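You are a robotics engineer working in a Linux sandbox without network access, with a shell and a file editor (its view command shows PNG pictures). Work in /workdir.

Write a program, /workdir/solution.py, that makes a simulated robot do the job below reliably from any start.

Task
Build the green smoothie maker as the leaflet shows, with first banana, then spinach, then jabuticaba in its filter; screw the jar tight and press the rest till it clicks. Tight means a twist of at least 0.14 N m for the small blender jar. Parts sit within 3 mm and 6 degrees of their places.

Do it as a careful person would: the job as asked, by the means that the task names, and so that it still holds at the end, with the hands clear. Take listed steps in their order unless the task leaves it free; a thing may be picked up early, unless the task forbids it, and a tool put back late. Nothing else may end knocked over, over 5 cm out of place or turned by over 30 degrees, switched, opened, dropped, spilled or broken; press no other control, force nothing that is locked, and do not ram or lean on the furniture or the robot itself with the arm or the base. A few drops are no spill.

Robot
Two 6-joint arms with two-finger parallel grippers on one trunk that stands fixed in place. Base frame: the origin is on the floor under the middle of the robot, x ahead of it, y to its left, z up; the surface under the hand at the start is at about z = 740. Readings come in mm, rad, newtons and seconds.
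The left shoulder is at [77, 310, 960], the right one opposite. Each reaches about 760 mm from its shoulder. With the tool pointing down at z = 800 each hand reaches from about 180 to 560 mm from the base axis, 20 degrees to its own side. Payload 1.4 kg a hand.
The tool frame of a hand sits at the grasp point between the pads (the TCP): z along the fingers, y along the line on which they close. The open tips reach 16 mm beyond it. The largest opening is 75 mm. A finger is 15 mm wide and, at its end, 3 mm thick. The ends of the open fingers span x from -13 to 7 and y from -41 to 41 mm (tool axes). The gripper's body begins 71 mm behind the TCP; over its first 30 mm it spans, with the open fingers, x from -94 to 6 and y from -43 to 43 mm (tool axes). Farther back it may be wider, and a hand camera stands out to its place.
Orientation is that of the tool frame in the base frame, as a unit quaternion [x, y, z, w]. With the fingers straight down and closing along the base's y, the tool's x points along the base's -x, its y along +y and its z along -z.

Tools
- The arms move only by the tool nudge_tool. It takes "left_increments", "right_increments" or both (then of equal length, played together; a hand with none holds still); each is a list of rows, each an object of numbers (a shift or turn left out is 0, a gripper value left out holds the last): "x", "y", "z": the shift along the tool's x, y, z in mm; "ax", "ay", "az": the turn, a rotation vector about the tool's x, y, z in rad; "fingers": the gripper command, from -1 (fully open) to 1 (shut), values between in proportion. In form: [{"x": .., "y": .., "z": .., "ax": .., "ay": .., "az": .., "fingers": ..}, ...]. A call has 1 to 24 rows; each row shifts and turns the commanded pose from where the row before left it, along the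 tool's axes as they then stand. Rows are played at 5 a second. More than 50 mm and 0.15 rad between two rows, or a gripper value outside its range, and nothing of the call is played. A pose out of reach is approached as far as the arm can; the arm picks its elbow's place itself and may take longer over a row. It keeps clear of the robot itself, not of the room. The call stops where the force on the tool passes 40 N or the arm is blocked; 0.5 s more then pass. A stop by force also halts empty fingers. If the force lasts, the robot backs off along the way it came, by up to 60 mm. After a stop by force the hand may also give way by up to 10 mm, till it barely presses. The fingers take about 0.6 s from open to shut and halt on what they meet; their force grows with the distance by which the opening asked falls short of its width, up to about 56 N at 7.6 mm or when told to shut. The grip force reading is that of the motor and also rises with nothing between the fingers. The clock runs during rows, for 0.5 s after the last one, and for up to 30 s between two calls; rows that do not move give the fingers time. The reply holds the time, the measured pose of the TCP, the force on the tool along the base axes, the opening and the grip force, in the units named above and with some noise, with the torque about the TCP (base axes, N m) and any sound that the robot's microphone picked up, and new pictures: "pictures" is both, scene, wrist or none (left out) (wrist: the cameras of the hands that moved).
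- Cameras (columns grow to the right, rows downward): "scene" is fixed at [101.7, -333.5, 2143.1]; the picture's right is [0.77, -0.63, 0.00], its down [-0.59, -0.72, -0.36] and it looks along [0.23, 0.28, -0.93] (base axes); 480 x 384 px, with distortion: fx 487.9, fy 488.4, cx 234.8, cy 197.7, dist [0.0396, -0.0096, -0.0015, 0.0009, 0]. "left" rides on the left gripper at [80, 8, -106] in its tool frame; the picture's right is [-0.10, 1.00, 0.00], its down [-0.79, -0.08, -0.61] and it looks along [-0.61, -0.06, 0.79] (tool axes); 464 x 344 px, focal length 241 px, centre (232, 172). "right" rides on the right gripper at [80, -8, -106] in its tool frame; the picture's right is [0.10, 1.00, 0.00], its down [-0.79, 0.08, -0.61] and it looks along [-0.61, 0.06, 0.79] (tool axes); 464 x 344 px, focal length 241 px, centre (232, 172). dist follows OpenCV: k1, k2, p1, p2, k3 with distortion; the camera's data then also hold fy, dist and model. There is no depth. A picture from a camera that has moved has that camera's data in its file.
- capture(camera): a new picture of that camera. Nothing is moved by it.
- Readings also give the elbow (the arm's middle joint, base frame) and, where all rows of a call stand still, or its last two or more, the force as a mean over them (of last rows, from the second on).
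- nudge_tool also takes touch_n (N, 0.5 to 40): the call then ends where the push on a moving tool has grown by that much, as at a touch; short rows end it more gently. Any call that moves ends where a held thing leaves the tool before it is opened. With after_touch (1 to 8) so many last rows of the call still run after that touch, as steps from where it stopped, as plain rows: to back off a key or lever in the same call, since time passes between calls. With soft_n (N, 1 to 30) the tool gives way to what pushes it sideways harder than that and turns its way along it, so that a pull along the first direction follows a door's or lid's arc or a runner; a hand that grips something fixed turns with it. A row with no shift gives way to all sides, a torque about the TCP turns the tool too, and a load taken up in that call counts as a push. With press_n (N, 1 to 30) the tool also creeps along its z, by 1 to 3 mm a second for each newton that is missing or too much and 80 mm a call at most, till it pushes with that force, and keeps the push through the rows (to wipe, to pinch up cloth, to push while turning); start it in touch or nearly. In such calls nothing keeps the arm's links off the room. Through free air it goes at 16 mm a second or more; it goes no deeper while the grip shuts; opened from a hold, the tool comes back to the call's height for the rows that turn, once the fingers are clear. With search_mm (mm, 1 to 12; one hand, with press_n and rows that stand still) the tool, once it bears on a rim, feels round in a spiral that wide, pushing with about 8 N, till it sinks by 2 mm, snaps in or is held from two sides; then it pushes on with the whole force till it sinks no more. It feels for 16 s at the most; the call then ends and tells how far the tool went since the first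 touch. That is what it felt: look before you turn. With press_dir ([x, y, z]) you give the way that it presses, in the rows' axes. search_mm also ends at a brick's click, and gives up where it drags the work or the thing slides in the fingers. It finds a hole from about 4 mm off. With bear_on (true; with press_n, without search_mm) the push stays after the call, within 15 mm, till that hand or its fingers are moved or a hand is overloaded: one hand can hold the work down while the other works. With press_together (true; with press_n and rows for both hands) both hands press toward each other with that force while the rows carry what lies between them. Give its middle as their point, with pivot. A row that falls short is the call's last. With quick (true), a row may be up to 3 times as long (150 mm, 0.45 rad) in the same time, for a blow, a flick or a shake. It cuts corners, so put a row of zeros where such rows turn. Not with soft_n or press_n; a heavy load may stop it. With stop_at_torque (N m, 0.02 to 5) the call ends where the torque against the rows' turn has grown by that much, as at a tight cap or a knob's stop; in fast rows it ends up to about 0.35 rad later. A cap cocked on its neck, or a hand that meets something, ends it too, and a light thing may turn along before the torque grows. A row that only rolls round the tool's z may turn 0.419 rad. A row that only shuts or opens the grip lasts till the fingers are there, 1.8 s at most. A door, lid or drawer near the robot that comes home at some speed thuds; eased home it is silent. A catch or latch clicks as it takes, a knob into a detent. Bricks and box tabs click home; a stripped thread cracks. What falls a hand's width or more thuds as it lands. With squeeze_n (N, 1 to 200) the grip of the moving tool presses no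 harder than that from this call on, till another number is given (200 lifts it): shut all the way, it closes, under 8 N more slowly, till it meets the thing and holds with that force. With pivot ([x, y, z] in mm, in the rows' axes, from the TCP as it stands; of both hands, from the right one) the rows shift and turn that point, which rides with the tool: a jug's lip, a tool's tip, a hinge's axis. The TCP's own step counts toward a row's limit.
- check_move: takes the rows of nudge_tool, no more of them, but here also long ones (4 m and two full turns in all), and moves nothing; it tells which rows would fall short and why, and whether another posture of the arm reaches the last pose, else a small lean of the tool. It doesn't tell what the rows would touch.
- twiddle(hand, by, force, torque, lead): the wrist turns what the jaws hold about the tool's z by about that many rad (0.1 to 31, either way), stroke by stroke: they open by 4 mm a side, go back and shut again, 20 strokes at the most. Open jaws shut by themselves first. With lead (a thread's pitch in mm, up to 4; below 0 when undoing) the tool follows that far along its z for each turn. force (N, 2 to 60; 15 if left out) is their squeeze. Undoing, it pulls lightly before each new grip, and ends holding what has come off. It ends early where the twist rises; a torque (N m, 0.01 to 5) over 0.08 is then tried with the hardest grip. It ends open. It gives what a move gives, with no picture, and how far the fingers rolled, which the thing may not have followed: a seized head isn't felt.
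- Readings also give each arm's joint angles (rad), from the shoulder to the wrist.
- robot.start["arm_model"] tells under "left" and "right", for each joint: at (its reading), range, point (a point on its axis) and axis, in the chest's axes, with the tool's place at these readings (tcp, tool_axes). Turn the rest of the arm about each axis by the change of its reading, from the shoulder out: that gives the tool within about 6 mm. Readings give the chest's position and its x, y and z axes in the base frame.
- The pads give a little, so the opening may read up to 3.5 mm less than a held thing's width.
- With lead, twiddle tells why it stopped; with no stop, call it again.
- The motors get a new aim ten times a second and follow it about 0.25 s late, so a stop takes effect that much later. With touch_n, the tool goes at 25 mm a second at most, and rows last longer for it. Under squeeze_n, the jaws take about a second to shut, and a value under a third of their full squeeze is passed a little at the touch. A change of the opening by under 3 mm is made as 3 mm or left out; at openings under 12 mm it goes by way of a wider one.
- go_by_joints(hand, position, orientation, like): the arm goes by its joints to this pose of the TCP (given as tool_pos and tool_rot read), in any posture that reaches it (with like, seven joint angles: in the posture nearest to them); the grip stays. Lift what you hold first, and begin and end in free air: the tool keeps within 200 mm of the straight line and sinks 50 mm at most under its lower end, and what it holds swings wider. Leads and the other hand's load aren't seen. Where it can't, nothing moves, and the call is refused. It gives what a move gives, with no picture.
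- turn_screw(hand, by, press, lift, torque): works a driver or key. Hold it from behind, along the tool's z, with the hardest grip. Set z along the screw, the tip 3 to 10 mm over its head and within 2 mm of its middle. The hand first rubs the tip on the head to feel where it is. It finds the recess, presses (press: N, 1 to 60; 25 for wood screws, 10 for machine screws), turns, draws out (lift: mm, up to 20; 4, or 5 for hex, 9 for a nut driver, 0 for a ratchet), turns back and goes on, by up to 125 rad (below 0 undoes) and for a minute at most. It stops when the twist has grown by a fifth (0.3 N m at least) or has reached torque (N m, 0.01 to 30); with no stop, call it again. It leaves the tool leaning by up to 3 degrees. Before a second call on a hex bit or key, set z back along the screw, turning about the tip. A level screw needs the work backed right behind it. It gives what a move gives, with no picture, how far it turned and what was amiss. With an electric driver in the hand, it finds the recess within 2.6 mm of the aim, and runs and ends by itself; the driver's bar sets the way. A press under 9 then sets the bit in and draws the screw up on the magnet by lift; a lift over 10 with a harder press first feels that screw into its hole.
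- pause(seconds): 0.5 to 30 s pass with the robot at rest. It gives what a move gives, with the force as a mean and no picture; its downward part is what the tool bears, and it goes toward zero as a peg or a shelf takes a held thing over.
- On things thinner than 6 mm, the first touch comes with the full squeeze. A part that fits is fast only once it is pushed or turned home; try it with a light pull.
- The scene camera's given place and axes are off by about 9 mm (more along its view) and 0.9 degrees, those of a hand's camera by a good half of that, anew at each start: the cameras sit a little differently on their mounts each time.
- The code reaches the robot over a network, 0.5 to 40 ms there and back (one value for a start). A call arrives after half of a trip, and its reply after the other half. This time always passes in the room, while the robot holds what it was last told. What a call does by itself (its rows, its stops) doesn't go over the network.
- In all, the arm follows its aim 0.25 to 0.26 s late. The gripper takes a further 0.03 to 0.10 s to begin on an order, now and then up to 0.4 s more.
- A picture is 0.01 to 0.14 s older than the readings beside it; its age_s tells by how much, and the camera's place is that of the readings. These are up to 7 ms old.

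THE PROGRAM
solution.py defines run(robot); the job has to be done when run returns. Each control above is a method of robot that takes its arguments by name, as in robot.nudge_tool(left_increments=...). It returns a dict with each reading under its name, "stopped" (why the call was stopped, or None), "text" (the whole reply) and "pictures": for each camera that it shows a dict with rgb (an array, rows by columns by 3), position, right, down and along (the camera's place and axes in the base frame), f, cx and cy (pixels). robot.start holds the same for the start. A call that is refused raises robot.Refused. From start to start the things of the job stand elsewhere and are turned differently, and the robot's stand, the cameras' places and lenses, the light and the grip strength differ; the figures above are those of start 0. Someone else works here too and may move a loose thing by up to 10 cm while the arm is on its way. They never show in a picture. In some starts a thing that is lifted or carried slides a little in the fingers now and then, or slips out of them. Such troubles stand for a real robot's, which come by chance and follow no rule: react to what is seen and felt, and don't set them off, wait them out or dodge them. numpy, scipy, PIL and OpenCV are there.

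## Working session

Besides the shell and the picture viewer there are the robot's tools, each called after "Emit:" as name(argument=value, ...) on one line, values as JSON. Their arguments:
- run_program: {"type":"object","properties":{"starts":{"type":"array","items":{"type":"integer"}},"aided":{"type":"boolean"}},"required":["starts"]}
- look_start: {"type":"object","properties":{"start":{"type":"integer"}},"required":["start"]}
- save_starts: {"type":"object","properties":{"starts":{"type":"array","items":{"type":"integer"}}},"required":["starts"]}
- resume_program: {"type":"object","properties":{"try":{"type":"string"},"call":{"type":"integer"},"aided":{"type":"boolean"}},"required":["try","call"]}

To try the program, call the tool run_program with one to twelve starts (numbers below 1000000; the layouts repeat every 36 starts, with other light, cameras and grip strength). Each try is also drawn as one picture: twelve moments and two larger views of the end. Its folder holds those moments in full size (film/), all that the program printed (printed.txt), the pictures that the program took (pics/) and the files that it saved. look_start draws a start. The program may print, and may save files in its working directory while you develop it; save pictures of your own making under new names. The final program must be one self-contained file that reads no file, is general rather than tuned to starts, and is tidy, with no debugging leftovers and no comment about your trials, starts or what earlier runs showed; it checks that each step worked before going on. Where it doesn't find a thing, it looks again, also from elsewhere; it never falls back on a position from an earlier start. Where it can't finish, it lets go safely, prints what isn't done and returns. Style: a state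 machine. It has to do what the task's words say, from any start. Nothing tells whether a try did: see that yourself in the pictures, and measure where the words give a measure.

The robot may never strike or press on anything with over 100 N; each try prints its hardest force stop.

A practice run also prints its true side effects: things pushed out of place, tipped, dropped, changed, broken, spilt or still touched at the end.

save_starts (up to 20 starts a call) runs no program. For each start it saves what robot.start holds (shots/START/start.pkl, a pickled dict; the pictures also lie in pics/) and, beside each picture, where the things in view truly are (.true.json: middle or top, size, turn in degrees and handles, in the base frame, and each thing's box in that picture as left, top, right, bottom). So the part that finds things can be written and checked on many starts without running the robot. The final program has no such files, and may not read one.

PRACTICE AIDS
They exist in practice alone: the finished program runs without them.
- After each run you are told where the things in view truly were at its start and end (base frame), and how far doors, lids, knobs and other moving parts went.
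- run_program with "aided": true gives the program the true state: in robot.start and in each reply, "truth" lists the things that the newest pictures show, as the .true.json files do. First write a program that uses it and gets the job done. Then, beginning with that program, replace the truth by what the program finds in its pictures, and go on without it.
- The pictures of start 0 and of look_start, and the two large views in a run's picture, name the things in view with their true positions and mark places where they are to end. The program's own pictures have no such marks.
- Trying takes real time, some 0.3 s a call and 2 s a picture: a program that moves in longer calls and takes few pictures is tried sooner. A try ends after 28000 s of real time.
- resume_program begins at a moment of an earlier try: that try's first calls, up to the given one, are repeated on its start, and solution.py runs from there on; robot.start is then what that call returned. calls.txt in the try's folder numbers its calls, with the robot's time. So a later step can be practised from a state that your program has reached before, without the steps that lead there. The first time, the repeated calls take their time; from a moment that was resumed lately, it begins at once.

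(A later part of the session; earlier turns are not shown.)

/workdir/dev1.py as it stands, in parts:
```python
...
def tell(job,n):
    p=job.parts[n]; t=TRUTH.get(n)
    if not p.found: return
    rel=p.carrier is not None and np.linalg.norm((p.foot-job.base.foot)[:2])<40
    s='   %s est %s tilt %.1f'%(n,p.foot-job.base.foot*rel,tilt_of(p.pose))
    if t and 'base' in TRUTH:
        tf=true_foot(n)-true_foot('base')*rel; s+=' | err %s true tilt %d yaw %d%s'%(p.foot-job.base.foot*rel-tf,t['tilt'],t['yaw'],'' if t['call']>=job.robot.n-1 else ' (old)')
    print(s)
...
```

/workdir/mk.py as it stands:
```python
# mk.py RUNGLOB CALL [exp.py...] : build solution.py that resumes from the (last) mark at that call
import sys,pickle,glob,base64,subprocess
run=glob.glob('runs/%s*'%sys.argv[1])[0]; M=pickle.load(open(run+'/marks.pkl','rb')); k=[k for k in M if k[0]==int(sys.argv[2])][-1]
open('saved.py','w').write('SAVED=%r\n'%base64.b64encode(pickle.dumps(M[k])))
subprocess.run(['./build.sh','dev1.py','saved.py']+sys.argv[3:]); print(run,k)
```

```bash
cd /workdir; cat > rep.sh <<'E'
#!/bin/bash
# rep.sh RUN : troubles of each start
for d in runs/$1_*; do echo "### $d $(grep '^END' $d/log.txt)"; grep -n -v "^ \|^==\|^END" $d/log.txt | cut -c1-${2:-190} | head -${3:-14}; done
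E
chmod +x rep.sh; ./rep.sh 040
```

```text
### runs/040_start0 END t300 calls 202 looks 85 real 590 cpu 85
158:locate: the left arm fell short: row 20 (row 20: the arm would meet the robot's body; short by 13.0 mm and 0.0 rad)
163:locate: the left arm fell short: row 1 (row 1: the arm would meet the robot's body; short by 8.0 mm and 0.0 rad)
168:locate: the left arm fell short: row 1 (row 1: the arm would meet the robot's body; short by 8.0 mm and 0.0 rad)
173:locate: the left arm fell short: row 1 (row 1: the arm would meet the robot's body; short by 8.0 mm and 0.0 rad)
178:locate: the left arm fell short: row 1 (row 1: the arm would meet the robot's body; short by 8.0 mm and 0.0 rad)
183:locate: the left arm fell short: row 1 (row 1: the arm would meet the robot's body; short by 8.0 mm and 0.0 rad)
188:locate: the left arm fell short: row 1 (row 1: the arm would meet the robot's body; short by 8.0 mm and 0.0 rad)
192:Not done: impeller, gasket, jar, filter, banana, spinach, jabuticaba, lid, cap.
### runs/040_start1 END t1636 calls 1017 looks 370 real 2514 cpu 221
271:screw: the fingers missed the jar's rim
430:insert: the filter is not seen in the fingers
714:The smoothie maker is built.
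### runs/040_start2 END t1431 calls 846 looks 278 real 2048 cpu 181
569:The smoothie maker is built.
### runs/040_start3 END t898 calls 569 looks 197 real 1435 cpu 141
187:!! TRUTH moved gasket [447. 201. 755.] -> [449. 194. 755.] tilt 0 yaw -91.0
281:tighten: the left arm fell short: stopped in row 15 (left hand): the arm was blocked (hand on something outside); the commanded pose is now the measured one
305:!! TRUTH moved base [532.  17.6 832. ] -> [527.  19.1 832. ] tilt 0 yaw -88.0
393:locate: the right arm fell short: row 21 (row 21: the arm would meet the robot's body; short by 19.0 mm and 0.0 rad)
398:locate: the right arm fell short: row 1 (row 1: the arm would meet the robot's body; short by 7.0 mm and 0.0 rad)
403:locate: the right arm fell short: row 1 (row 1: the arm would meet the robot's body; short by 9.0 mm and 0.0 rad)
408:locate: the right arm fell short: row 1 (row 1: the arm would meet the robot's body; short by 8.0 mm and 0.0 rad)
413:locate: the right arm fell short: row 1 (row 1: the arm would meet the robot's body; short by 8.0 mm and 0.0 rad)
418:locate: the right arm fell short: row 1 (row 1: the arm would meet the robot's body; short by 8.0 mm and 0.0 rad)
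423:locate: the right arm fell short: row 1 (row 1: the arm would meet the robot's body; short by 8.0 mm and 0.0 rad)
427:Not done: spinach, jabuticaba, lid, cap.
### runs/040_start4 END t287 calls 185 looks 71 real 561 cpu 82
137:locate: the left arm fell short: row 19 (row 19: the arm would meet the robot's body; short by 27.0 mm and 0.0 rad)
142:locate: the left arm fell short: row 1 (row 1: the arm would meet the robot's body; short by 11.0 mm and 0.017 rad)
147:locate: the left arm fell short: row 1 (row 1: the arm would meet the robot's body; short by 10.0 mm and 0.017 rad)
152:locate: the left arm fell short: row 1 (row 1: the arm would meet the robot's body; short by 10.0 mm and 0.017 rad)
157:locate: the left arm fell short: row 1 (row 1: the arm would meet the robot's body; short by 10.0 mm and 0.017 rad)
162:locate: the left arm fell short: row 1 (row 1: the arm would meet the robot's body; short by 11.0 mm and 0.017 rad)
167:locate: the left arm fell short: row 1 (row 1: the arm would meet the robot's body; short by 10.0 mm and 0.017 rad)
171:Not done: impeller, gasket, jar, filter, banana, spinach, jabuticaba, lid, cap.
### runs/040_start5 END t1332 calls 851 looks 295 real 1973 cpu 188
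202:!! TRUTH moved gasket [451. 215. 755.] -> [455. 208. 757.] tilt 2 yaw -88.0
373:insert: the filter is not seen in the fingers
546:!! TRUTH moved cap [548. -388. 748.] -> [541. -318. 748.] tilt 0 yaw -110.0
594:The smoothie maker is built.
### runs/040_start6 END t300 calls 201 looks 79 real 547 cpu 75
149:!! TRUTH moved impeller [355. 365. 748.] -> [345. 337. 748.] tilt 0 yaw -92.0
154:seek: the left arm fell short: row 8 (row 8: the arm would meet the robot's body; short by 15.0 mm and 0.0 rad)
161:seek: the left arm fell short: row 4 (row 4: the arm would meet the robot's body; short by 22.0 mm and 0.017 rad)
168:seek: the left arm fell short: row 3 (row 3: the arm would meet the robot's body; short by 7.0 mm and 0.0 rad)
176:Not done: impeller, gasket, jar, filter, banana, spinach, jabuticaba, lid, cap.
### runs/040_start7 END t459 calls 330 looks 147 real 854 cpu 109
117:!! TRUTH moved base [576.  62.7 832. ] -> [569.  65.6 833. ] tilt 1 yaw -96.0
121:check: the base is not seen where it was
125:!! TRUTH moved base [571.  67.7 837. ] -> [571.  62.7 832. ] tilt 0 yaw -95.0
127:recover: the right arm fell short: row 3 (row 3: the arm would meet the other arm; short by 17.0 mm and 0.052 rad)
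168:tamp: the collar does not click
184:locate: the left arm fell short: row 20 (row 20: the arm would meet the robot's body; short by 12.0 mm and 0.0 rad)
262:check: the gasket sits askew
269:check: the gasket sits askew
276:check: the gasket sits askew
283:check: the gasket sits askew
290:check: the gasket sits askew
297:check: the gasket sits askew
304:check: the gasket sits askew
308:Not done: gasket, jar, filter, banana, spinach, jabuticaba, lid, cap.
```

```bash
cd /workdir && grep -v "^ look\|^== \(ADV\|REL\|LOC\)\|search\|^ final" runs/040_start2/log.txt | sed 's/true tilt/tt/; s/ est / /; s/{.squeeze_n.: [0-9.]*}//; s/try0//' | cut -c1-150 | awk '{printf "%s%s", (/^==/?"\n":" ;"), $0}' | sed 's/  */ /g' | cut -c1-1500
```

```text
== SURVEY clutch #0 t0 ; base [1 4 0] clut [2 5 0] pad [2 4 0] coll [1 4 0] impe [1 4 0] gask [1 4 0] jar [0 4 0] filt [0 3 1] bana [-1 3 0] spin [-1 3 0] jabu [-1 3 0] lid 
== GRASP clutch #34 t84 ; grip swing 0.00 pitch 26 aside -0 ; clutch [321.7 226.6 747.9] tilt 0.0 | err [1.7 4.6 0.4] tt 0 yaw -88 ; #43 t96 l f [1.5 0.4 -0.4] w 23.6 gf 37.1 | ; in hand [7. -0. 22.3] axis [-25.5 -0.7 -51.3] ; clutch [323.1 226.2 783.2] tilt 0.5 | err [1.1 4.2 -0.3] tt 0 yaw -88
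== CARRY clutch #46 t99 ; clutch [-0.9 -2.6 37.8] tilt 0.7 | err [0.1 -0. -0.7] tt 0 yaw -98
== INSERT clutch #53 t110 ; clutch [-1. -0.3 18.5] tilt 0.2 | err [-0.1 0.3 -0. ] tt 0 yaw -98 ; clutch [-0.2 -0.4 13.4] tilt 0.4 | err [-0.3 -0.9 -0.1] tt 1 yaw -98 ; clutch [0.6 -0.6 1.1] tilt 0.2 | err [-0.4 -0. -0.4] tt 1 yaw -98 ; #63 t123 l f [-0.4 0.4 5.1] w 24.5 gf 42.3 | heard: snap
== CHECK clutch #66 t128 ; clutch [0.3 -0.2 0.2] tilt 1.4 | err [0.3 -0.6 -0.3] tt 0 yaw -98
== GRASP pad #72 t134 ; grip swing 0.00 pitch 26 aside -34 ; pad [431.4 389.6 755.2] tilt 0.1 | err [1.4 3.6 0.2] tt 0 yaw -88 ; #82 t149 l f [1. 0.7 0.5] w 30.6 gf 11.1 | ; in hand [3.4 32.8 16.8] axis [-25. 0.3 -51.6] ; pad [430.5 388.1 788. ] tilt 0.4 | err [0.5 3.1 1. ] tt 0 yaw -91
== CARRY pad #85 t151 ; pad [-0.2 -1.1 38.1] tilt 0.8 | err [-0.3 -0.5 0.1] tt 1 yaw -128
== INSERT pad #92 t162 ; pad [-1.1 -0.2 18.8] tilt 0.6 | err [-0.1 -0.6 -0.2] tt 1 yaw -128 ; pad [-0.8 -0.4 15.6] tilt 0.4 | err [0.2 -0.9 -0.4] tt 1 yaw -128 ; pad [0.9 0.5 13.8] tilt 0.3 | err [-0.2 -1. -0.2] tt 1 yaw -128
== CHECK pad #102 t172 ; pad [1. 0.4 -0. ] tilt 0.2 | err [0. -0. -0.] tt 0 yaw -128
== GRASP collar #109 t179 ; grip swing 0.00 pitch 26 aside -45 ; collar [539. 392. 747.8] tilt 0.2 | err [1. 3. -0.2] tt 0 yaw -88 ; #120 t194 l f [-0.7 0.5 -0.8] w 8.6 gf 51.1 | ; in hand [16.9 45. 40.1] axis [-25.3 -0.1 -51.4] ; collar [533.8 391.6 778.8] tilt 1.2 | err [0.8 3.6 -0.2] tt 1 yaw -87
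== CARRY collar #122 t197 ; collar [-4.3 -0.7 43.4] tilt 0.7 | err [0.6 0.8 -0.6] tt 1 yaw -123
== INSERT collar #128 t207 ; collar [1.3 1.5 21.4] tilt 0.4 | err [0.3 0.1 0.4] tt 1 yaw -122 ; collar [1.5 0.1 17.5] tilt 0.5 | err [-0.6 -0.3 -0.5] tt 1 yaw -122 ; collar [-0.1 -0.4 14.3] tilt 0.4 | err [-0.2 0.1 -0.7] tt 1 yaw -122 ; collar [-0.8 -0.2 12.9] tilt 0.4 | err [0.2 0.3 -0.1] tt 1 yaw -122 ; collar [-0.1 0.4 7.7] tilt 0.1 | err [-0.1 -0. -0.3] tt 1 yaw -122
== TAMP collar #148 t228 ; collar [-0.2 0.3 7.3] tilt 0.9 | err [-0.2 -0.2 -0.7] tt 0 yaw -122 ; #157 t243 l f [-3.4 1.6 2.7] w 41.4 gf 0.1 | heard: snap
== CHECK collar #160 t248 ; collar [-0.2 0.2 6.7] tilt 0.8 | err [-0.3 -0.2 0.7] tt 0 yaw -122
== GRASP impeller #167 t257 ; grip swing 0.00 pitch 30 aside -0 ; impeller [324. 361.1 748. ] tilt 0.2 | err [1. 3.1 0. ] tt 0 yaw -88 ; #179 t273 l f [-0.4 0.1 -0.6] w 12.7 gf 51.6 | ; in hand [10.7 -0. 27.2] axis [-29.4 0.1 -49.2] ; impeller [321.5 360.2 782.4] tilt 1.8 | err [0.5 4.2 1.4] tt 1 yaw -88
== CARRY impeller #182 t276 ; impeller [-1.9 -0.7 69.6] tilt 0.7 | err [0. -0.2 -0.4] tt 1 yaw -126
== INSERT impeller #189 t288 ; impeller [-0.9 1.7 51.5] tilt 0.5 | err [0.1 0.3 -0.5] tt 1 yaw -126 ; impeller [-2.3 1.1 48. ] tilt 1.2 | err [-0.4 -0.3 -1. ] tt 1 yaw -126 ; impeller [0.2 -0.5 51.7] tilt 0.3 | err [0.1 -0.9 -1.3] tt 1 yaw -126 ; impeller [0.6 -0.9 22.1] tilt 0.8 | err [-0.5 -1.4 -0.9] tt 1 yaw -126
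== CHECK impeller #204 t306 ; impeller [1. 0.4 20.8] tilt 1.2 | err [0. -0.1 -1.2] tt 0 yaw -126
== GRASP gasket #210 t312 ; grip swing 0.00 pitch 28 aside -36 ; gasket [435.5 254. 755.1] tilt 0.0 | err [0.5 3. 0.1] tt 0 yaw -88 ; #221 t327 l f [0.5 0.3 0.2] w 7.6 gf 16.6 | ; in hand [4.6 35.7 16.5] axis [-27.1 -0.3 -50.5] ; gasket [436.2 254.3 787.5] tilt 0.2 | err [1.2 3.3 0.5] tt 0 yaw -89
== CARRY gasket #224 t330 ; gasket [-1.6 -1.8 73.2] tilt 0.5 | err [0.4 -0.2 -0.8] tt 1 yaw -105
== INSERT gasket #230 t340 ; gasket [-0.4 -0.5 53.2] tilt 0.2 | err [0.6 0.1 -0.8] tt 1 yaw -105 ; gasket [1.5 -0.7 50.7] tilt 0.3 | err [0.5 -0.2 -0.3] tt 1 yaw -105
== CHECK gasket #237 t347 ; gasket [-0.3 0.1 26.3] tilt 0.4 | err [-0.3 -0.4 0.3] tt 0 yaw -105 ; handle None -> -86 true -87.0 base -82.0
== GRASP jar #245 t355 ; grip swing 0.00 pitch 52 aside 48 ; jar [550.6 -213.7 748.2] tilt 0.1 | err [-1.4 3.3 0.2] tt 0 yaw -87 ; #254 t370 r f [1. 0.4 -0.6] w 4.9 gf 51.0 | ; in hand [117.7 -39.9 94.1] axis [-46. -4.2 -33.9] ; jar [563.7 -212. 794.1] tilt 1.3 | err [4.3 1.1 1.1] tt 2 yaw -88
== CARRY jar #258 t375 ; jar [0.1 2.5 74.7] tilt 0.8 | err [7.3 -0.5 0.7] tt 1 yaw -61
== INSERT jar #264 t385 ; jar [-0.3 0.3 52.7] tilt 0.5 | err [2.8 -0.8 -1.3] tt 1 yaw -61 ; jar [0.5 0.5 50.2] tilt 0.2 | err [2.7 -0.5 -1.8] tt 1 yaw -61 ; jar [0.9 1.3 51.4] tilt 0.5 | err [3.1 0.3 -1.6] tt 1 yaw -61 ; jar [1.4 -2. 34.4] tilt 0.4 | err [3.5 -2.1 -2.6] tt 2 yaw -61
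== CHECK jar #280 t404 ; jar [0.6 0.8 34.9] tilt 0.9 | err [0.6 1.2 -1.1] tt 0 yaw -58
== SCREW jar #282 t404 ; handle None -> 134 true -58.0 base -82.0 ; #293 t420 r f [0.2 0. 0. ] w 3.0 gf 50.7 | heard: pop tw0.03 ; stroke 60 pitch 56 screwed 55 handle 79 False before: jar -121.0 tilt 0 34.0 coll -124.0 6.0 ; #306 t448 r f [1.7 1.2 0.8] w 2.9 gf 51.2 | tw0.05 ; stroke 60 pitch 56 screwed 110 handle 24 False before: jar -180.0 tilt 0 34.0 coll -124.0 6.0 ; #319 t476 r f [-2.1 -1. -0.4] w 2.9 gf 50.8 | tw-0.04 ; stroke 60 pitch 56 screwed 165 handle -31 False before: jar 122.0 tilt 0 33.0 coll -124.0 6.0 ; #332 t504 r f [0.6 -0.3 0.6] w 3.4 gf 50.8 | tw0.02 ; stroke 60 pitch 56 screwed 221 handle -87 False before: jar 61.0 tilt 0 34.0 coll -127.0 8.0 ; #344 t529 r f [2.5 1.6 0.7] w 3.2 gf 50.9 | tw0.25 ; stroke 60 pitch 56 screwed 276 handle -142 False before: jar -1.0 tilt 0 33.0 coll -130.0 8.0 ; #356 t556 r f [-0.1 0.5 -1. ] w 4.2 gf 50.3 | tw-0.10 ; stroke 60 pitch 56 screwed 332 handle 162 False before: jar -61.0 tilt 0 32.0 coll -145.0 8.0 ; #369 t585 r f [0.9 0.8 -0.6] w 4.4 gf 50.8 | tw0.03 ; stroke 60 pitch 56 screwed 387 handle 107 False before: jar -120.0 tilt 0 32.0 coll 159.0 8.0 ; #382 t613 r f [-0.5 -0.7 0.4] w 2.7 gf 51.3 | tw0.01 ; stroke 60 pitch 56 screwed 443 handle 51 False before: jar -179.0 tilt 0 32.0 coll 100.0 8.0
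== TIGHTEN jar #387 t627 ; #409 t665 r f [3. 2. -0.4] w 4.2 gf 51.2 | tw0.24 tw0.50 ; stroke 60 pitch 56 screwed 445 handle 49 True before: jar -166.0 tilt 0 30.0 coll 108.0 6.0
== FACE jar #418 t686 ; handle 49 -> -168 true -166.0 base -81.0 ; #431 t710 r f [0. 0.4 -0.7] w 3.4 gf 51.3 | tw0.07 ; stroke 57 pitch 56 screwed 497 handle 140 False before: jar 134.0 tilt 0 32.0 coll 52.0 8.0 ; #442 t734 r f [-1.1 -0.1 0. ] w 3.2 gf 50.7 | tw0.07 ; stroke 57 pitch 56 screwed 550 handle 87 False before: jar 74.0 tilt 0 32.0 coll -7.0 8.0 ; #455 t763 r f [-1.3 -1.7 0.6] w 3.6 gf 51.3 | tw-0.04 ; stroke 57 pitch 56 screwed 603 handle 34 False before: jar 17.0 tilt 0 32.0 coll -65.0 8.0 ; #465 t785 r f [-1.6 -1.7 0.5] w 4.0 gf 50.4 | tw0.00 ; stroke 57 pitch 56 screwed 655 handle -19 False before: jar -43.0 tilt 0 32.0 coll -123.0 8.0 ; #476 t809 r f [1.8 0.6 0.7] w 2.9 gf 51.4 | tw0.04 ; stroke 57 pitch 56 screwed 708 handle -71 False before: jar -104.0 tilt 0 32.0 coll 176.0 8.0 ; handle -71 -> -104 true -104.0 base -81.0 ; #493 t845 r f [1.4 -0.4 -0.3] w 3.4 gf 51.2 | tw0.04 ; stroke 59 pitch 56 screwed 763 handle -159 False before: jar -165.0 tilt 0 32.0 coll 115.0 8.0 ; #506 t872 r f [2.5 0.5 -0.4] w 4.2 gf 50.5 | tw0.04 ; stroke 59 pitch 56 screwed 817 handle 147 False before: jar 135.0 tilt 0 32.0 coll 55.0 8.0 ; #519 t900 r f [0.4 0. 0.8] w 3.8 gf 51.3 | tw0.05 ; stroke 59 pitch 56 screwed 871 handle 93 False before: jar 75.0 tilt 0 32.0 coll -5.0 8.0 ; #530 t924 r f [0.1 -0.3 -0.4] w 3.8 gf 51.4 | tw-0.04 ; stroke 59 pitch 56 screwed 926 handle 38 False before: jar 13.0 tilt 0 32.0 coll -67.0 8.0 ; #543 t952 r f [0.9 -0.7 0.3] w 3.6 gf 50.7 | tw-0.02 
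== GRASP filter #571 t1010 ; grip swing 0.00 pitch 52 aside 0 ; filter [479.6 -363. 749. ] tilt 0.1 | err [-1.4 3. 1.5] tt 0 yaw -87 ; #581 t1025 r f [-0.8 0.9 0.6] w 40.5 gf 30.3 | ; in hand [107.7 -1.3 95.3] axis [-46.8 0.4 -33. ] ; filter [477.2 -364.3 781.4] tilt 3.2 | err [-0.8 1.7 1.9] tt 0 yaw -87
== CARRY filter #584 t1028 ; filter [2. 2.2 200.2] tilt 10.8 | err [18. 5.8 0.7] tt 13 yaw -41 ; filter [2.1 3. 129.6] tilt 3.1 | err [8. 1.7 -0.9] tt 5 yaw -40
== INSERT filter #595 t1051 ; filter [-1.2 0.7 43. ] tilt 0.5 | err [1.8 -0.6 -1.5] tt 2 yaw -41 ; filter [1.9 -2.2 38.6] tilt 3.1 | err [3.8 -3.6 -6.9] tt 2 yaw -41 ; filter [0.1 -1.6 38.6] tilt 2.8 | err [8. -3. -13.9] tt 5 yaw -41 ; filter [5.1 -8.1 38.2] tilt 4.3 | err [16.1 -8.5 -21.3] tt 8 yaw -41 ; filter [3. -4. 27.3] tilt 0.6 | err [14. -0.4 -20.2] tt 10 yaw -42
== CHECK filter #612 t1076 ; filter [0. -0.4 26.5] tilt 0.5 | err [1. 0.3 -1. ] tt 0 yaw -43
== GRASP banana #618 t1083 ; grip swing 0.00 pitch 54 aside 0 ; banana [344.9 -200.3 748.2] tilt 0.1 | err [-1.1 3.7 0.2] tt 0 yaw -87 ; #629 t1103 r f [0.8 0.1 0.3] w 26.8 gf 6.0 | ; in hand [28.7 -0.3 29.6] axis [-45.7 0.2 -34.5] ; banana [342.9 -200.5 782.5] tilt 0.9 | err [-1.1 2.5 1.5] tt 0 yaw -87
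== CARRY banana #632 t1107 ; banana [1. 1.1 201.6] tilt 2.3 | err [4.9 -0.3 -1.4] tt 1 yaw -68
== INSERT banana #639 t1120 ; banana [-0.4 2.6 169.9] tilt 0.7 | err [2.5 -0.8 0.9] tt 2 yaw -68 ; banana [1.2 -0.2 167. ] tilt 0.5 | err [2.1 -0.6 2. ] tt 1 yaw -68 ; banana [0.5 0.3 169.5] tilt 1.2 | err [2.5 -0.1 2.5] tt 1 yaw -68 ; banana [-0.5 0.3 171. ] tilt 0.3 | err [2.5 -1.1 2. ] tt 2 yaw -68 ; banana [-1.3 -0.2 153.3] tilt 0.4 | err [1.7 -0.6 0.3] tt 1 yaw -68 ; #654 t1137 r f [2. 0.7 0.2] w 41.8 gf 0.2 | heard: thud
== CHECK banana #656 t1140 
== GRASP spinach #661 t1147 ; grip swing 0.00 pitch 24 aside 0 ; spinach [349.5 -285.2 750. ] tilt 0.0 | err [-1.5 2.8 0.4] tt 0 yaw -87 ; #672 t1164 r f [-0.3 -0.1 -0.7] w 27.6 gf 6.3 | ; in hand [7.2 0.1 25.1] axis [-22.2 -0.4 -52.8] ; spinach [349.3 -284.7 785.9] tilt 0.8 | err [-1.7 3.3 1.3] tt 0 yaw -87
== CARRY spinach #675 t1167 ; spinach [2.8 5.1 209.3] tilt 31.2 | err [8.8 2.7 0.8] tt 29 yaw -52
== INSERT spinach #682 t1183 ; spinach [3.8 5. 175.9] tilt 28.4 | err [6.7 2.6 0.3] tt 27 yaw -52 ; spinach [5.1 5.1 170.1] tilt 26.8 | err [6.1 2.8 0.6] tt 25 yaw -52 ; spinach [4.9 4. 168.8] tilt 26.5 | err [5.9 2.7 1.3] tt 25 yaw -52 ; spinach [5.5 4. 171. ] tilt 26.9 | err [6.4 2.7 0.4] tt 25 yaw -52 ; spinach [4.3 2.5 159.8] tilt 25.5 | err [6.2 3.1 0.2] tt 24 yaw -52
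== CHECK spinach #698 t1206 
== GRASP jabuticaba #703 t1213 ; grip swing 0.00 pitch 24 aside 0 ; jabuticaba [354.3 -369.9 750.4] tilt 0.0 | err [-1.7 3.1 0.7] tt 0 yaw -87 ; #712 t1227 r f [0. -0.8 -0.1] w 25.6 gf 6.0 | ; in hand [7.2 -0.1 24.3] axis [-22.7 -0.4 -52.6] ; jabuticaba [352. -369.2 784.7] tilt 0.2 | err [-1. 2.8 1. ] tt 1 yaw -87
== CARRY jabuticaba #715 t1230 ; jabuticaba [7.5 3. 205.5] tilt 30.2 | err [8.4 2.6 0.8] tt 29 yaw -38
== INSERT jabuticaba #722 t1246 ; jabuticaba [5.1 2.6 173.7] tilt 25.9 | err [8. 1.2 -1. ] tt 26 yaw -37 ; jabuticaba [4.7 3.4 176. ] tilt 25.8 | err [7.7 2. -0.6] tt 26 yaw -38 ; jabuticaba [3.7 3.9 172.3] tilt 25.1 | err [7.7 1.6 -1.3] tt 25 yaw -37 ; jabuticaba [4.6 3.6 159.6] tilt 24.4 | err [7.6 1.2 -0. ] tt 24 yaw -37
== CHECK jabuticaba #735 t1265 
== GRASP lid #741 t1274 ; grip swing 0.00 pitch 44 aside -0 ; lid [541.6 257.9 747.4] tilt 0.2 | err [-1.4 3.9 -0.1] tt 0 yaw -88 ; #750 t1286 l f [-0.7 -0.2 0.4] w 46.7 gf 50.9 | ; in hand [16.7 -0. 26.6] axis [-40.4 0.1 -40.7] ; lid [538.5 258.4 775.6] tilt 1.4 | err [-0.5 3.4 0.1] tt 1 yaw -88
== CARRY lid #752 t1289 ; lid [-4.2 -3.3 206.2] tilt 0.3 | err [3.7 2.3 -0.3] tt 1 yaw -109
== INSERT lid #759 t1300 ; lid [-0.1 -1.7 189.4] tilt 0.5 | err [2.8 1.9 -1.1] tt 1 yaw -108 ; lid [0.8 0.2 183.2] tilt 0.3 | err [2.7 1.8 -1.3] tt 1 yaw -108 ; lid [1.2 -0.4 188.7] tilt 0.4 | err [3.2 1.3 -0.8] tt 1 yaw -108 ; lid [-1. 1.3 183.9] tilt 0.1 | err [3. 1.9 -0.6] tt 0 yaw -108 ; lid [0. -1.2 181.8] tilt 1.2 | err [4. 2.5 -1.7] tt 2 yaw -108 ; lid [-0.4 3.9 185.9] tilt 0.3 | err [2.6 1.5 -0.6] tt 1 yaw -108 ; lid [0.1 0.3 187.1] tilt 0.5 | err [3.1 2. -1.4] tt 0 yaw -108 ; lid [1.8 -0.1 174.5] tilt 0.3 | err [1.8 0.5 -1. ] tt 1 yaw -108 ; #787 t1338 l f [-4.2 1.8 0.7] w 46.5 gf 51.2 | heard: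 snap
== CHECK lid #791 t1344 ; lid [2. 0.7 171.6] tilt 0.6 | err [2. 1.3 -0.9] tt 0 yaw -108
== GRASP cap #799 t1354 ; grip swing 0.00 pitch 52 aside 0 ; cap [573.7 -357.6 747.6] tilt 0.0 | err [-2.3 3.4 -0.4] tt 0 yaw -87 ; #809 t1369 r f [0.8 0.6 0.3] w 39.9 gf 50.6 | ; in hand [18. 0. 26.1] axis [-45.6 0.6 -34.7] ; cap [573.3 -356.5 780.2] tilt 1.3 | err [-1.7 2.5 0.2] tt 0 yaw -87
== CARRY cap #811 t1371 ; cap [-2.9 1.5 225.7] tilt 4.8 | err [3. 1.1 -0.3] tt 5 yaw -43
== INSERT cap #818 t1384 ; cap [1.4 0.9 209.1] tilt 2.1 | err [2.3 1.5 0.1] tt 2 yaw -43 ; cap [1.9 0.6 204.2] tilt 0.1 | err [1.8 1.2 0.2] tt 0 yaw -43 ; cap [0.6 1.2 201.8] tilt 0.5 | err [2.5 0.8 -0.2] tt 0 yaw -43 ; cap [-0.5 0.3 202.5] tilt 0.1 | err [2.4 0.9 0.5] tt 0 yaw -43 ; cap [1.5 -0.2 189.5] tilt 0.7 | err [2.5 0.5 0.5] tt 1 yaw -43 ; #836 t1412 r f [-2.4 -1.3 0.5] w 39.9 gf 51.0 | heard: snap
== CHECK cap #840 t1419 ; cap [1.4 -0.2 188.8] tilt 0.1 | err [1.3 0.4 0.8] tt 0 yaw -43
== FINISH #842 t1419 ;The smoothie maker is built. ;END t1431 calls 846 looks 278 real 2048 cpu 181
```

```bash
cd /workdir && wc -l src/*.py dev1.py mock.py mk.py && cat src/a_geometry.py src/b_shapes.py
```

```text
  133 src/a_geometry.py
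  101 src/b_shapes.py
  175 src/c_vision.py
  333 src/d_belief.py
  242 src/e_arm.py
  585 src/f_job.py
  140 dev1.py
   64 mock.py
    5 mk.py
 1778 total
"""Builds the smoothie maker of the leaflet, part by part, on its motor base.

All parts are round, so they are found and followed by fitting their known rims to the edges in
the hand cameras' pictures. The same fit tells how far each arm truly lies from its readings.
Lengths are in mm, in the base frame unless a name says otherwise.
"""
from copy import copy
from dataclasses import dataclass
from enum import Enum, auto
from itertools import product

import cv2
import numpy as np
from scipy.linalg import block_diag
from scipy.spatial.transform import Rotation

UP = np.array([0.0, 0.0, 1.0])
SIDES = ("left", "right")
TABLE_Z = 740.0
BOARD_Z = 748.0
RIB_Z = 755.0
DECK_Z = 832.0


# ---------------------------------------------------------------- geometry

def unit(v):
    return v / np.maximum(np.linalg.norm(v, axis=-1, keepdims=True), 1e-9)


def turn(rotvec):
    return cv2.Rodrigues(np.asarray(rotvec, float))[0]


def rotvec_of(rotation):
    return Rotation.from_matrix(rotation).as_rotvec()


def pose_of(rotation=np.eye(3), position=(0, 0, 0)):
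    pose = np.eye(4)
    pose[:3, :3], pose[:3, 3] = rotation, position
    return pose


def inverse(pose):
    return pose_of(pose[:3, :3].T, -pose[:3, :3].T @ pose[:3, 3])


def carry(pose, points):
    return np.asarray(points, float) @ pose[:3, :3].T + pose[:3, 3]


def shifted(pose, shift):
    return pose_of(pose[:3, :3], pose[:3, 3] + shift)


def turned_about(point, rotvec):
    """The motion that turns everything by rotvec about the point."""
    rotation = turn(rotvec)
    return pose_of(rotation, point - rotation @ point)


def displaced(pose, change):
    """The pose shifted by the first three numbers and turned in place by the last three."""
    return pose_of(turn(change[3:]) @ pose[:3, :3], pose[:3, 3] + change[:3])


def change_between(start, end):
    return np.r_[end[:3, 3] - start[:3, 3], rotvec_of(end[:3, :3] @ start[:3, :3].T)]


def twist_at(point, axes=np.eye(3)):
    """Maps a shift and a turn at the point, in these axes, to a twist about the origin."""
    return np.block([[axes, np.cross(point, axes.T).T], [np.zeros((3, 3)), axes]])


def heading(yaw):
    return np.array([np.cos(yaw), np.sin(yaw), 0.0])


def bearing(vector):
    return np.arctan2(vector[1], vector[0])


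def wrapped(angle):
    return (angle + np.pi) % (2 * np.pi) - np.pi


def tilt_of(pose):
    """Degrees between a part's axis and the vertical."""
    return np.degrees(np.arccos(np.clip(pose[2, 2], -1, 1)))


def leaning(yaw, pitch):
    """Tool axes with the fingers swung from straight down by pitch (degrees) toward yaw (rad)."""
    return turn(yaw * UP) @ turn([0, -np.radians(pitch), 0]) @ np.diag([-1.0, 1.0, -1.0])


class Chain:
    """The kinematics of one arm."""
    JOINTS = [0, 1, 3, 4, 5, 6]
    LEVER = 200.0
    STRAIGHTEST = 0.55      # rad; an elbow that is bent less makes the arm swing

    def __init__(self, model, chest):
        self.home = np.array(model["at"])[self.JOINTS]
        self.limits = np.array(model["range"])[self.JOINTS]
        self.limits[2, 0] = self.STRAIGHTEST
        self.points = np.array(model["point"])[self.JOINTS] + chest
        self.axes = unit(np.array(model["axis"])[self.JOINTS])
        axes = Rotation.from_matrix(np.array(model["tool_axes"]).T).as_matrix()
        self.tool = pose_of(axes, np.array(model["tcp"]) + chest)

    def forward(self, angles):
        """The tool's pose, and a point on each joint's axis and its direction."""
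        pose, points, axes = np.eye(4), [], []
        for point, axis, change in zip(self.points, self.axes, angles - self.home):
            points.append(carry(pose, point))
            axes.append(pose[:3, :3] @ axis)
            pose = pose @ turned_about(point, axis * change)
        return pose @ self.tool, np.array(points), np.array(axes)

    def solve(self, goal, angles, offset):
        """The joint angles nearest to the goal, and by how much they miss it."""
        for _ in range(60):
            pose, points, axes = self.forward(angles)
            miss = change_between(pose, goal) * np.repeat([1, self.LEVER], 3)
            if np.linalg.norm(miss) < 0.02:
                break
            slopes = np.hstack([np.cross(axes, pose[:3, 3] - points), self.LEVER * axes])
            step = np.linalg.solve(slopes @ slopes.T + 10 * np.eye(6), slopes @ miss)
            angles = np.clip(angles + step * min(1, 0.3 / np.abs(step).max()), *self.limits.T + offset)
        return angles, np.linalg.norm(miss)


# ---------------------------------------------------------------- the parts

class Shape:
    """A round part. Each of its profiles runs anticlockwise through corners (radius, height above the foot)."""

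    def __init__(self, colour, rests_at, *profiles, housing=(), bulk=(), rubber=False):
        self.colour, self.rests_at, self.rubber = colour, rests_at, rubber
        self.profile = corners = np.vstack(profiles).astype(float)
        self.radius, self.height = corners.max(0)
        self.bulk = bulk or [(self.radius, self.height)]
        following = np.concatenate([np.roll(ring, -1) for ring in
                                    np.split(np.arange(len(corners)), np.cumsum([len(p) for p in profiles])[:-1])])
        self.following = following
        sides = corners[following] - corners
        normals = unit(sides[:, ::-1] * (1, -1))
        earlier = normals[np.argsort(following)]
        rims, walls = [], []
        for i, (corner, side, before, after) in enumerate(zip(corners, sides, earlier, normals)):
            if corner[0] > 0 and before[0] * after[1] > before[1] * after[0]:
                angles = np.linspace(0, 2 * np.pi, int(max(48, 1.7 * corner[0])), endpoint=False)
                rims += [(*corner, *before, *after, angle, i) for angle in angles]
            if after[0] > 0.1:
                count = int(np.clip(np.linalg.norm(side) / 2.5, 1, 30))
                walls += [(*(corner + side * (k + 0.5) / count), *after, i + 100) for k in range(count)]
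        rims, self.walls = np.array(rims), np.array(walls)
        self.rims, self.before, self.after = (spun(rims[:, k:k + 2], rims[:, 6]) for k in (0, 2, 4))
        self.rim_labels = rims[:, 7]
        core = np.abs(corners - 0.3 * (normals + earlier) * (corners[:, :1] > 0))
        self.own = np.c_[core, core[following]]
        self.skin = np.vstack([self.own[:0 if colour == "glass" else None]] + [(*a, *b) for a, b in zip(housing, housing[1:])])

    def edges(self, eye):
        """Points on the edges as seen from eye, the way across each edge, and whether that way leads outward."""
        faces = sum((((eye - self.rims) * normals).sum(1) > 0).astype(int) for normals in (self.before, self.after))
        kept = (faces == 1) | (faces == 2) & ((self.before * self.after).sum(1) < 0.5)
        rims = self.rims[kept]
        across = unit(np.cross(np.cross(UP, rims), eye - rims))
        across *= np.sign((across * (self.before + self.after)[kept]).sum(1) + 1e-9)[:, None]
        radius, z, out, up = self.walls.T[:4]
        graze = (radius - up * (eye[2] - z) / out) / np.hypot(*eye[:2])
        walls, graze = np.tile(self.walls[abs(graze) < 1], (2, 1)), np.arccos(graze[abs(graze) < 1])
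        angles = bearing(eye) + np.r_[graze, -graze]
        self.labels = np.r_[self.rim_labels[kept], walls[:, 4]].astype(int)
        return (np.vstack([rims, spun(walls[:, :2], angles)]), np.vstack([across, spun(walls[:, 2:4], angles)]),
                np.r_[faces[kept] == 1, np.ones(len(walls), bool)])


def spun(flat, angles):
    return np.c_[flat[:, 0] * np.cos(angles), flat[:, 0] * np.sin(angles), flat[:, 1]]


def ball(radius):
    angles = np.linspace(0, np.pi, 13)
    return np.round(radius * np.c_[np.sin(angles), 1 - np.cos(angles)], 3)


def rod(colour, radius, start, end):
    """A cylinder between two points (radius, height) beside a part's axis: its shape and its pose on the part."""
    out, up = np.subtract(end, start)
    length = np.hypot(out, up)
    return (Shape(colour, 0, [(0, 0), (radius, 0), (radius, length), (0, length)]),
            pose_of(turn([0, np.arctan2(out, up), 0]), (start[0], 0, start[1])))


def hidden_by(faces, pose, points):
    """Which points, in a camera's frame, lie behind these cone faces of a part that stands at pose."""
    starts, eye = carry(inverse(pose), points), inverse(pose)[:3, 3]
    rays = eye - starts
    r0, z0, r1, z1 = faces.T[:, :, None]
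    rise = z1 - z0 + 1e-3
    radius, growth = r0 + (r1 - r0) * (starts[:, 2] - z0) / rise, (r1 - r0) * rays[:, 2] / rise
    a = (rays[:, :2] ** 2).sum(1) - growth ** 2
    b = (rays[:, :2] * starts[:, :2]).sum(1) - radius * growth
    room = b ** 2 - a * ((starts[:, :2] ** 2).sum(1) - radius ** 2)
    cuts = (np.sqrt(np.abs(room)) * np.array([-1, 1])[:, None, None] - b) / (a + 1e-9)
    along = (starts[:, 2] + cuts * rays[:, 2] - z0) / rise
    return ((room > 0) & (cuts > 0) & (cuts < 1) & (along >= 0) & (along <= 1)).any((0, 1))


SHAPES = {
    "base": Shape("black", DECK_Z, [(50.4, 0.4), (54.6, 0), (54.5, 14), (53.2, 14), (50.4, 11)],
                  housing=[(66, -92), (66, -22), (57, -2), (0, -2)], bulk=[(55, 14), (82, -5)]),
    "clutch": Shape("orange", BOARD_Z, [(0, 0), (13, 0), (13, 11), (12.2, 17), (0, 17)]),
    "pad": Shape("blue", RIB_Z, [(18.6, 0), (49.9, 0), (49.9, 6), (18.6, 6)], rubber=True),
    "collar": Shape("black", BOARD_Z, [(16.7, 0), (47.4, 0), (49.3, 2), (49.3, 42), (42.7, 42), (40.7, 40), (40.7, 16), (16.7, 16)]),
    "impeller": Shape("metal", BOARD_Z, [(0, 0), (39.7, 0), (39.7, 4), (7, 4), (7, 22), (0, 22)]),
    "gasket": Shape("red", RIB_Z, [(31.6, 0), (39, 0), (40.1, 1.2), (40.1, 4), (31.6, 4)], rubber=True),
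    "jar": Shape("glass", BOARD_Z, [(0, 0), (35.5, 0), (39, 3.5), (38.5, 25), (50, 150), (0, 150)], bulk=[(51, 150), (90, 132)]),
    "filter": Shape("white", BOARD_Z, [(16, 0), (30.4, 0), (30.4, 16.7), (16, 16.7)],
                    [(16, 125), (21, 125), (21, 139), (18.5, 139), (16, 136.3)]),
    "banana": Shape("yellow", BOARD_Z, [(0, 0), (12, 0), (13.9, 2), (13.9, 38), (12, 40), (0, 40)]),
    "spinach": Shape("green", BOARD_Z + 2, ball(14.45)),
    "jabuticaba": Shape("purple", BOARD_Z + 2, ball(13.35)),
    "lid": Shape("black", BOARD_Z, [(17, 0), (43.7, 0), (47.8, 3.8), (47.8, 8), (52.7, 8), (52.7, 13), (23.9, 13), (23.9, 27), (18.2, 27), (17, 26)]),
    "cap": Shape("white", BOARD_Z, [(0, 0), (13.4, 0), (16.8, 1.7), (16.8, 12.2), (20.9, 12.2), (20.9, 26.3), (19.2, 28), (0, 28)]),
}

KNOB = [rod("bare", 12.7, (63, -45.5), (76, -45.5))]
HANDLE = [rod("white", 6.3, *ends) for ends in (((50, 134.5), (72, 133)), ((79, 124), (79, 82)), ((43, 63), (72, 75)))]
```

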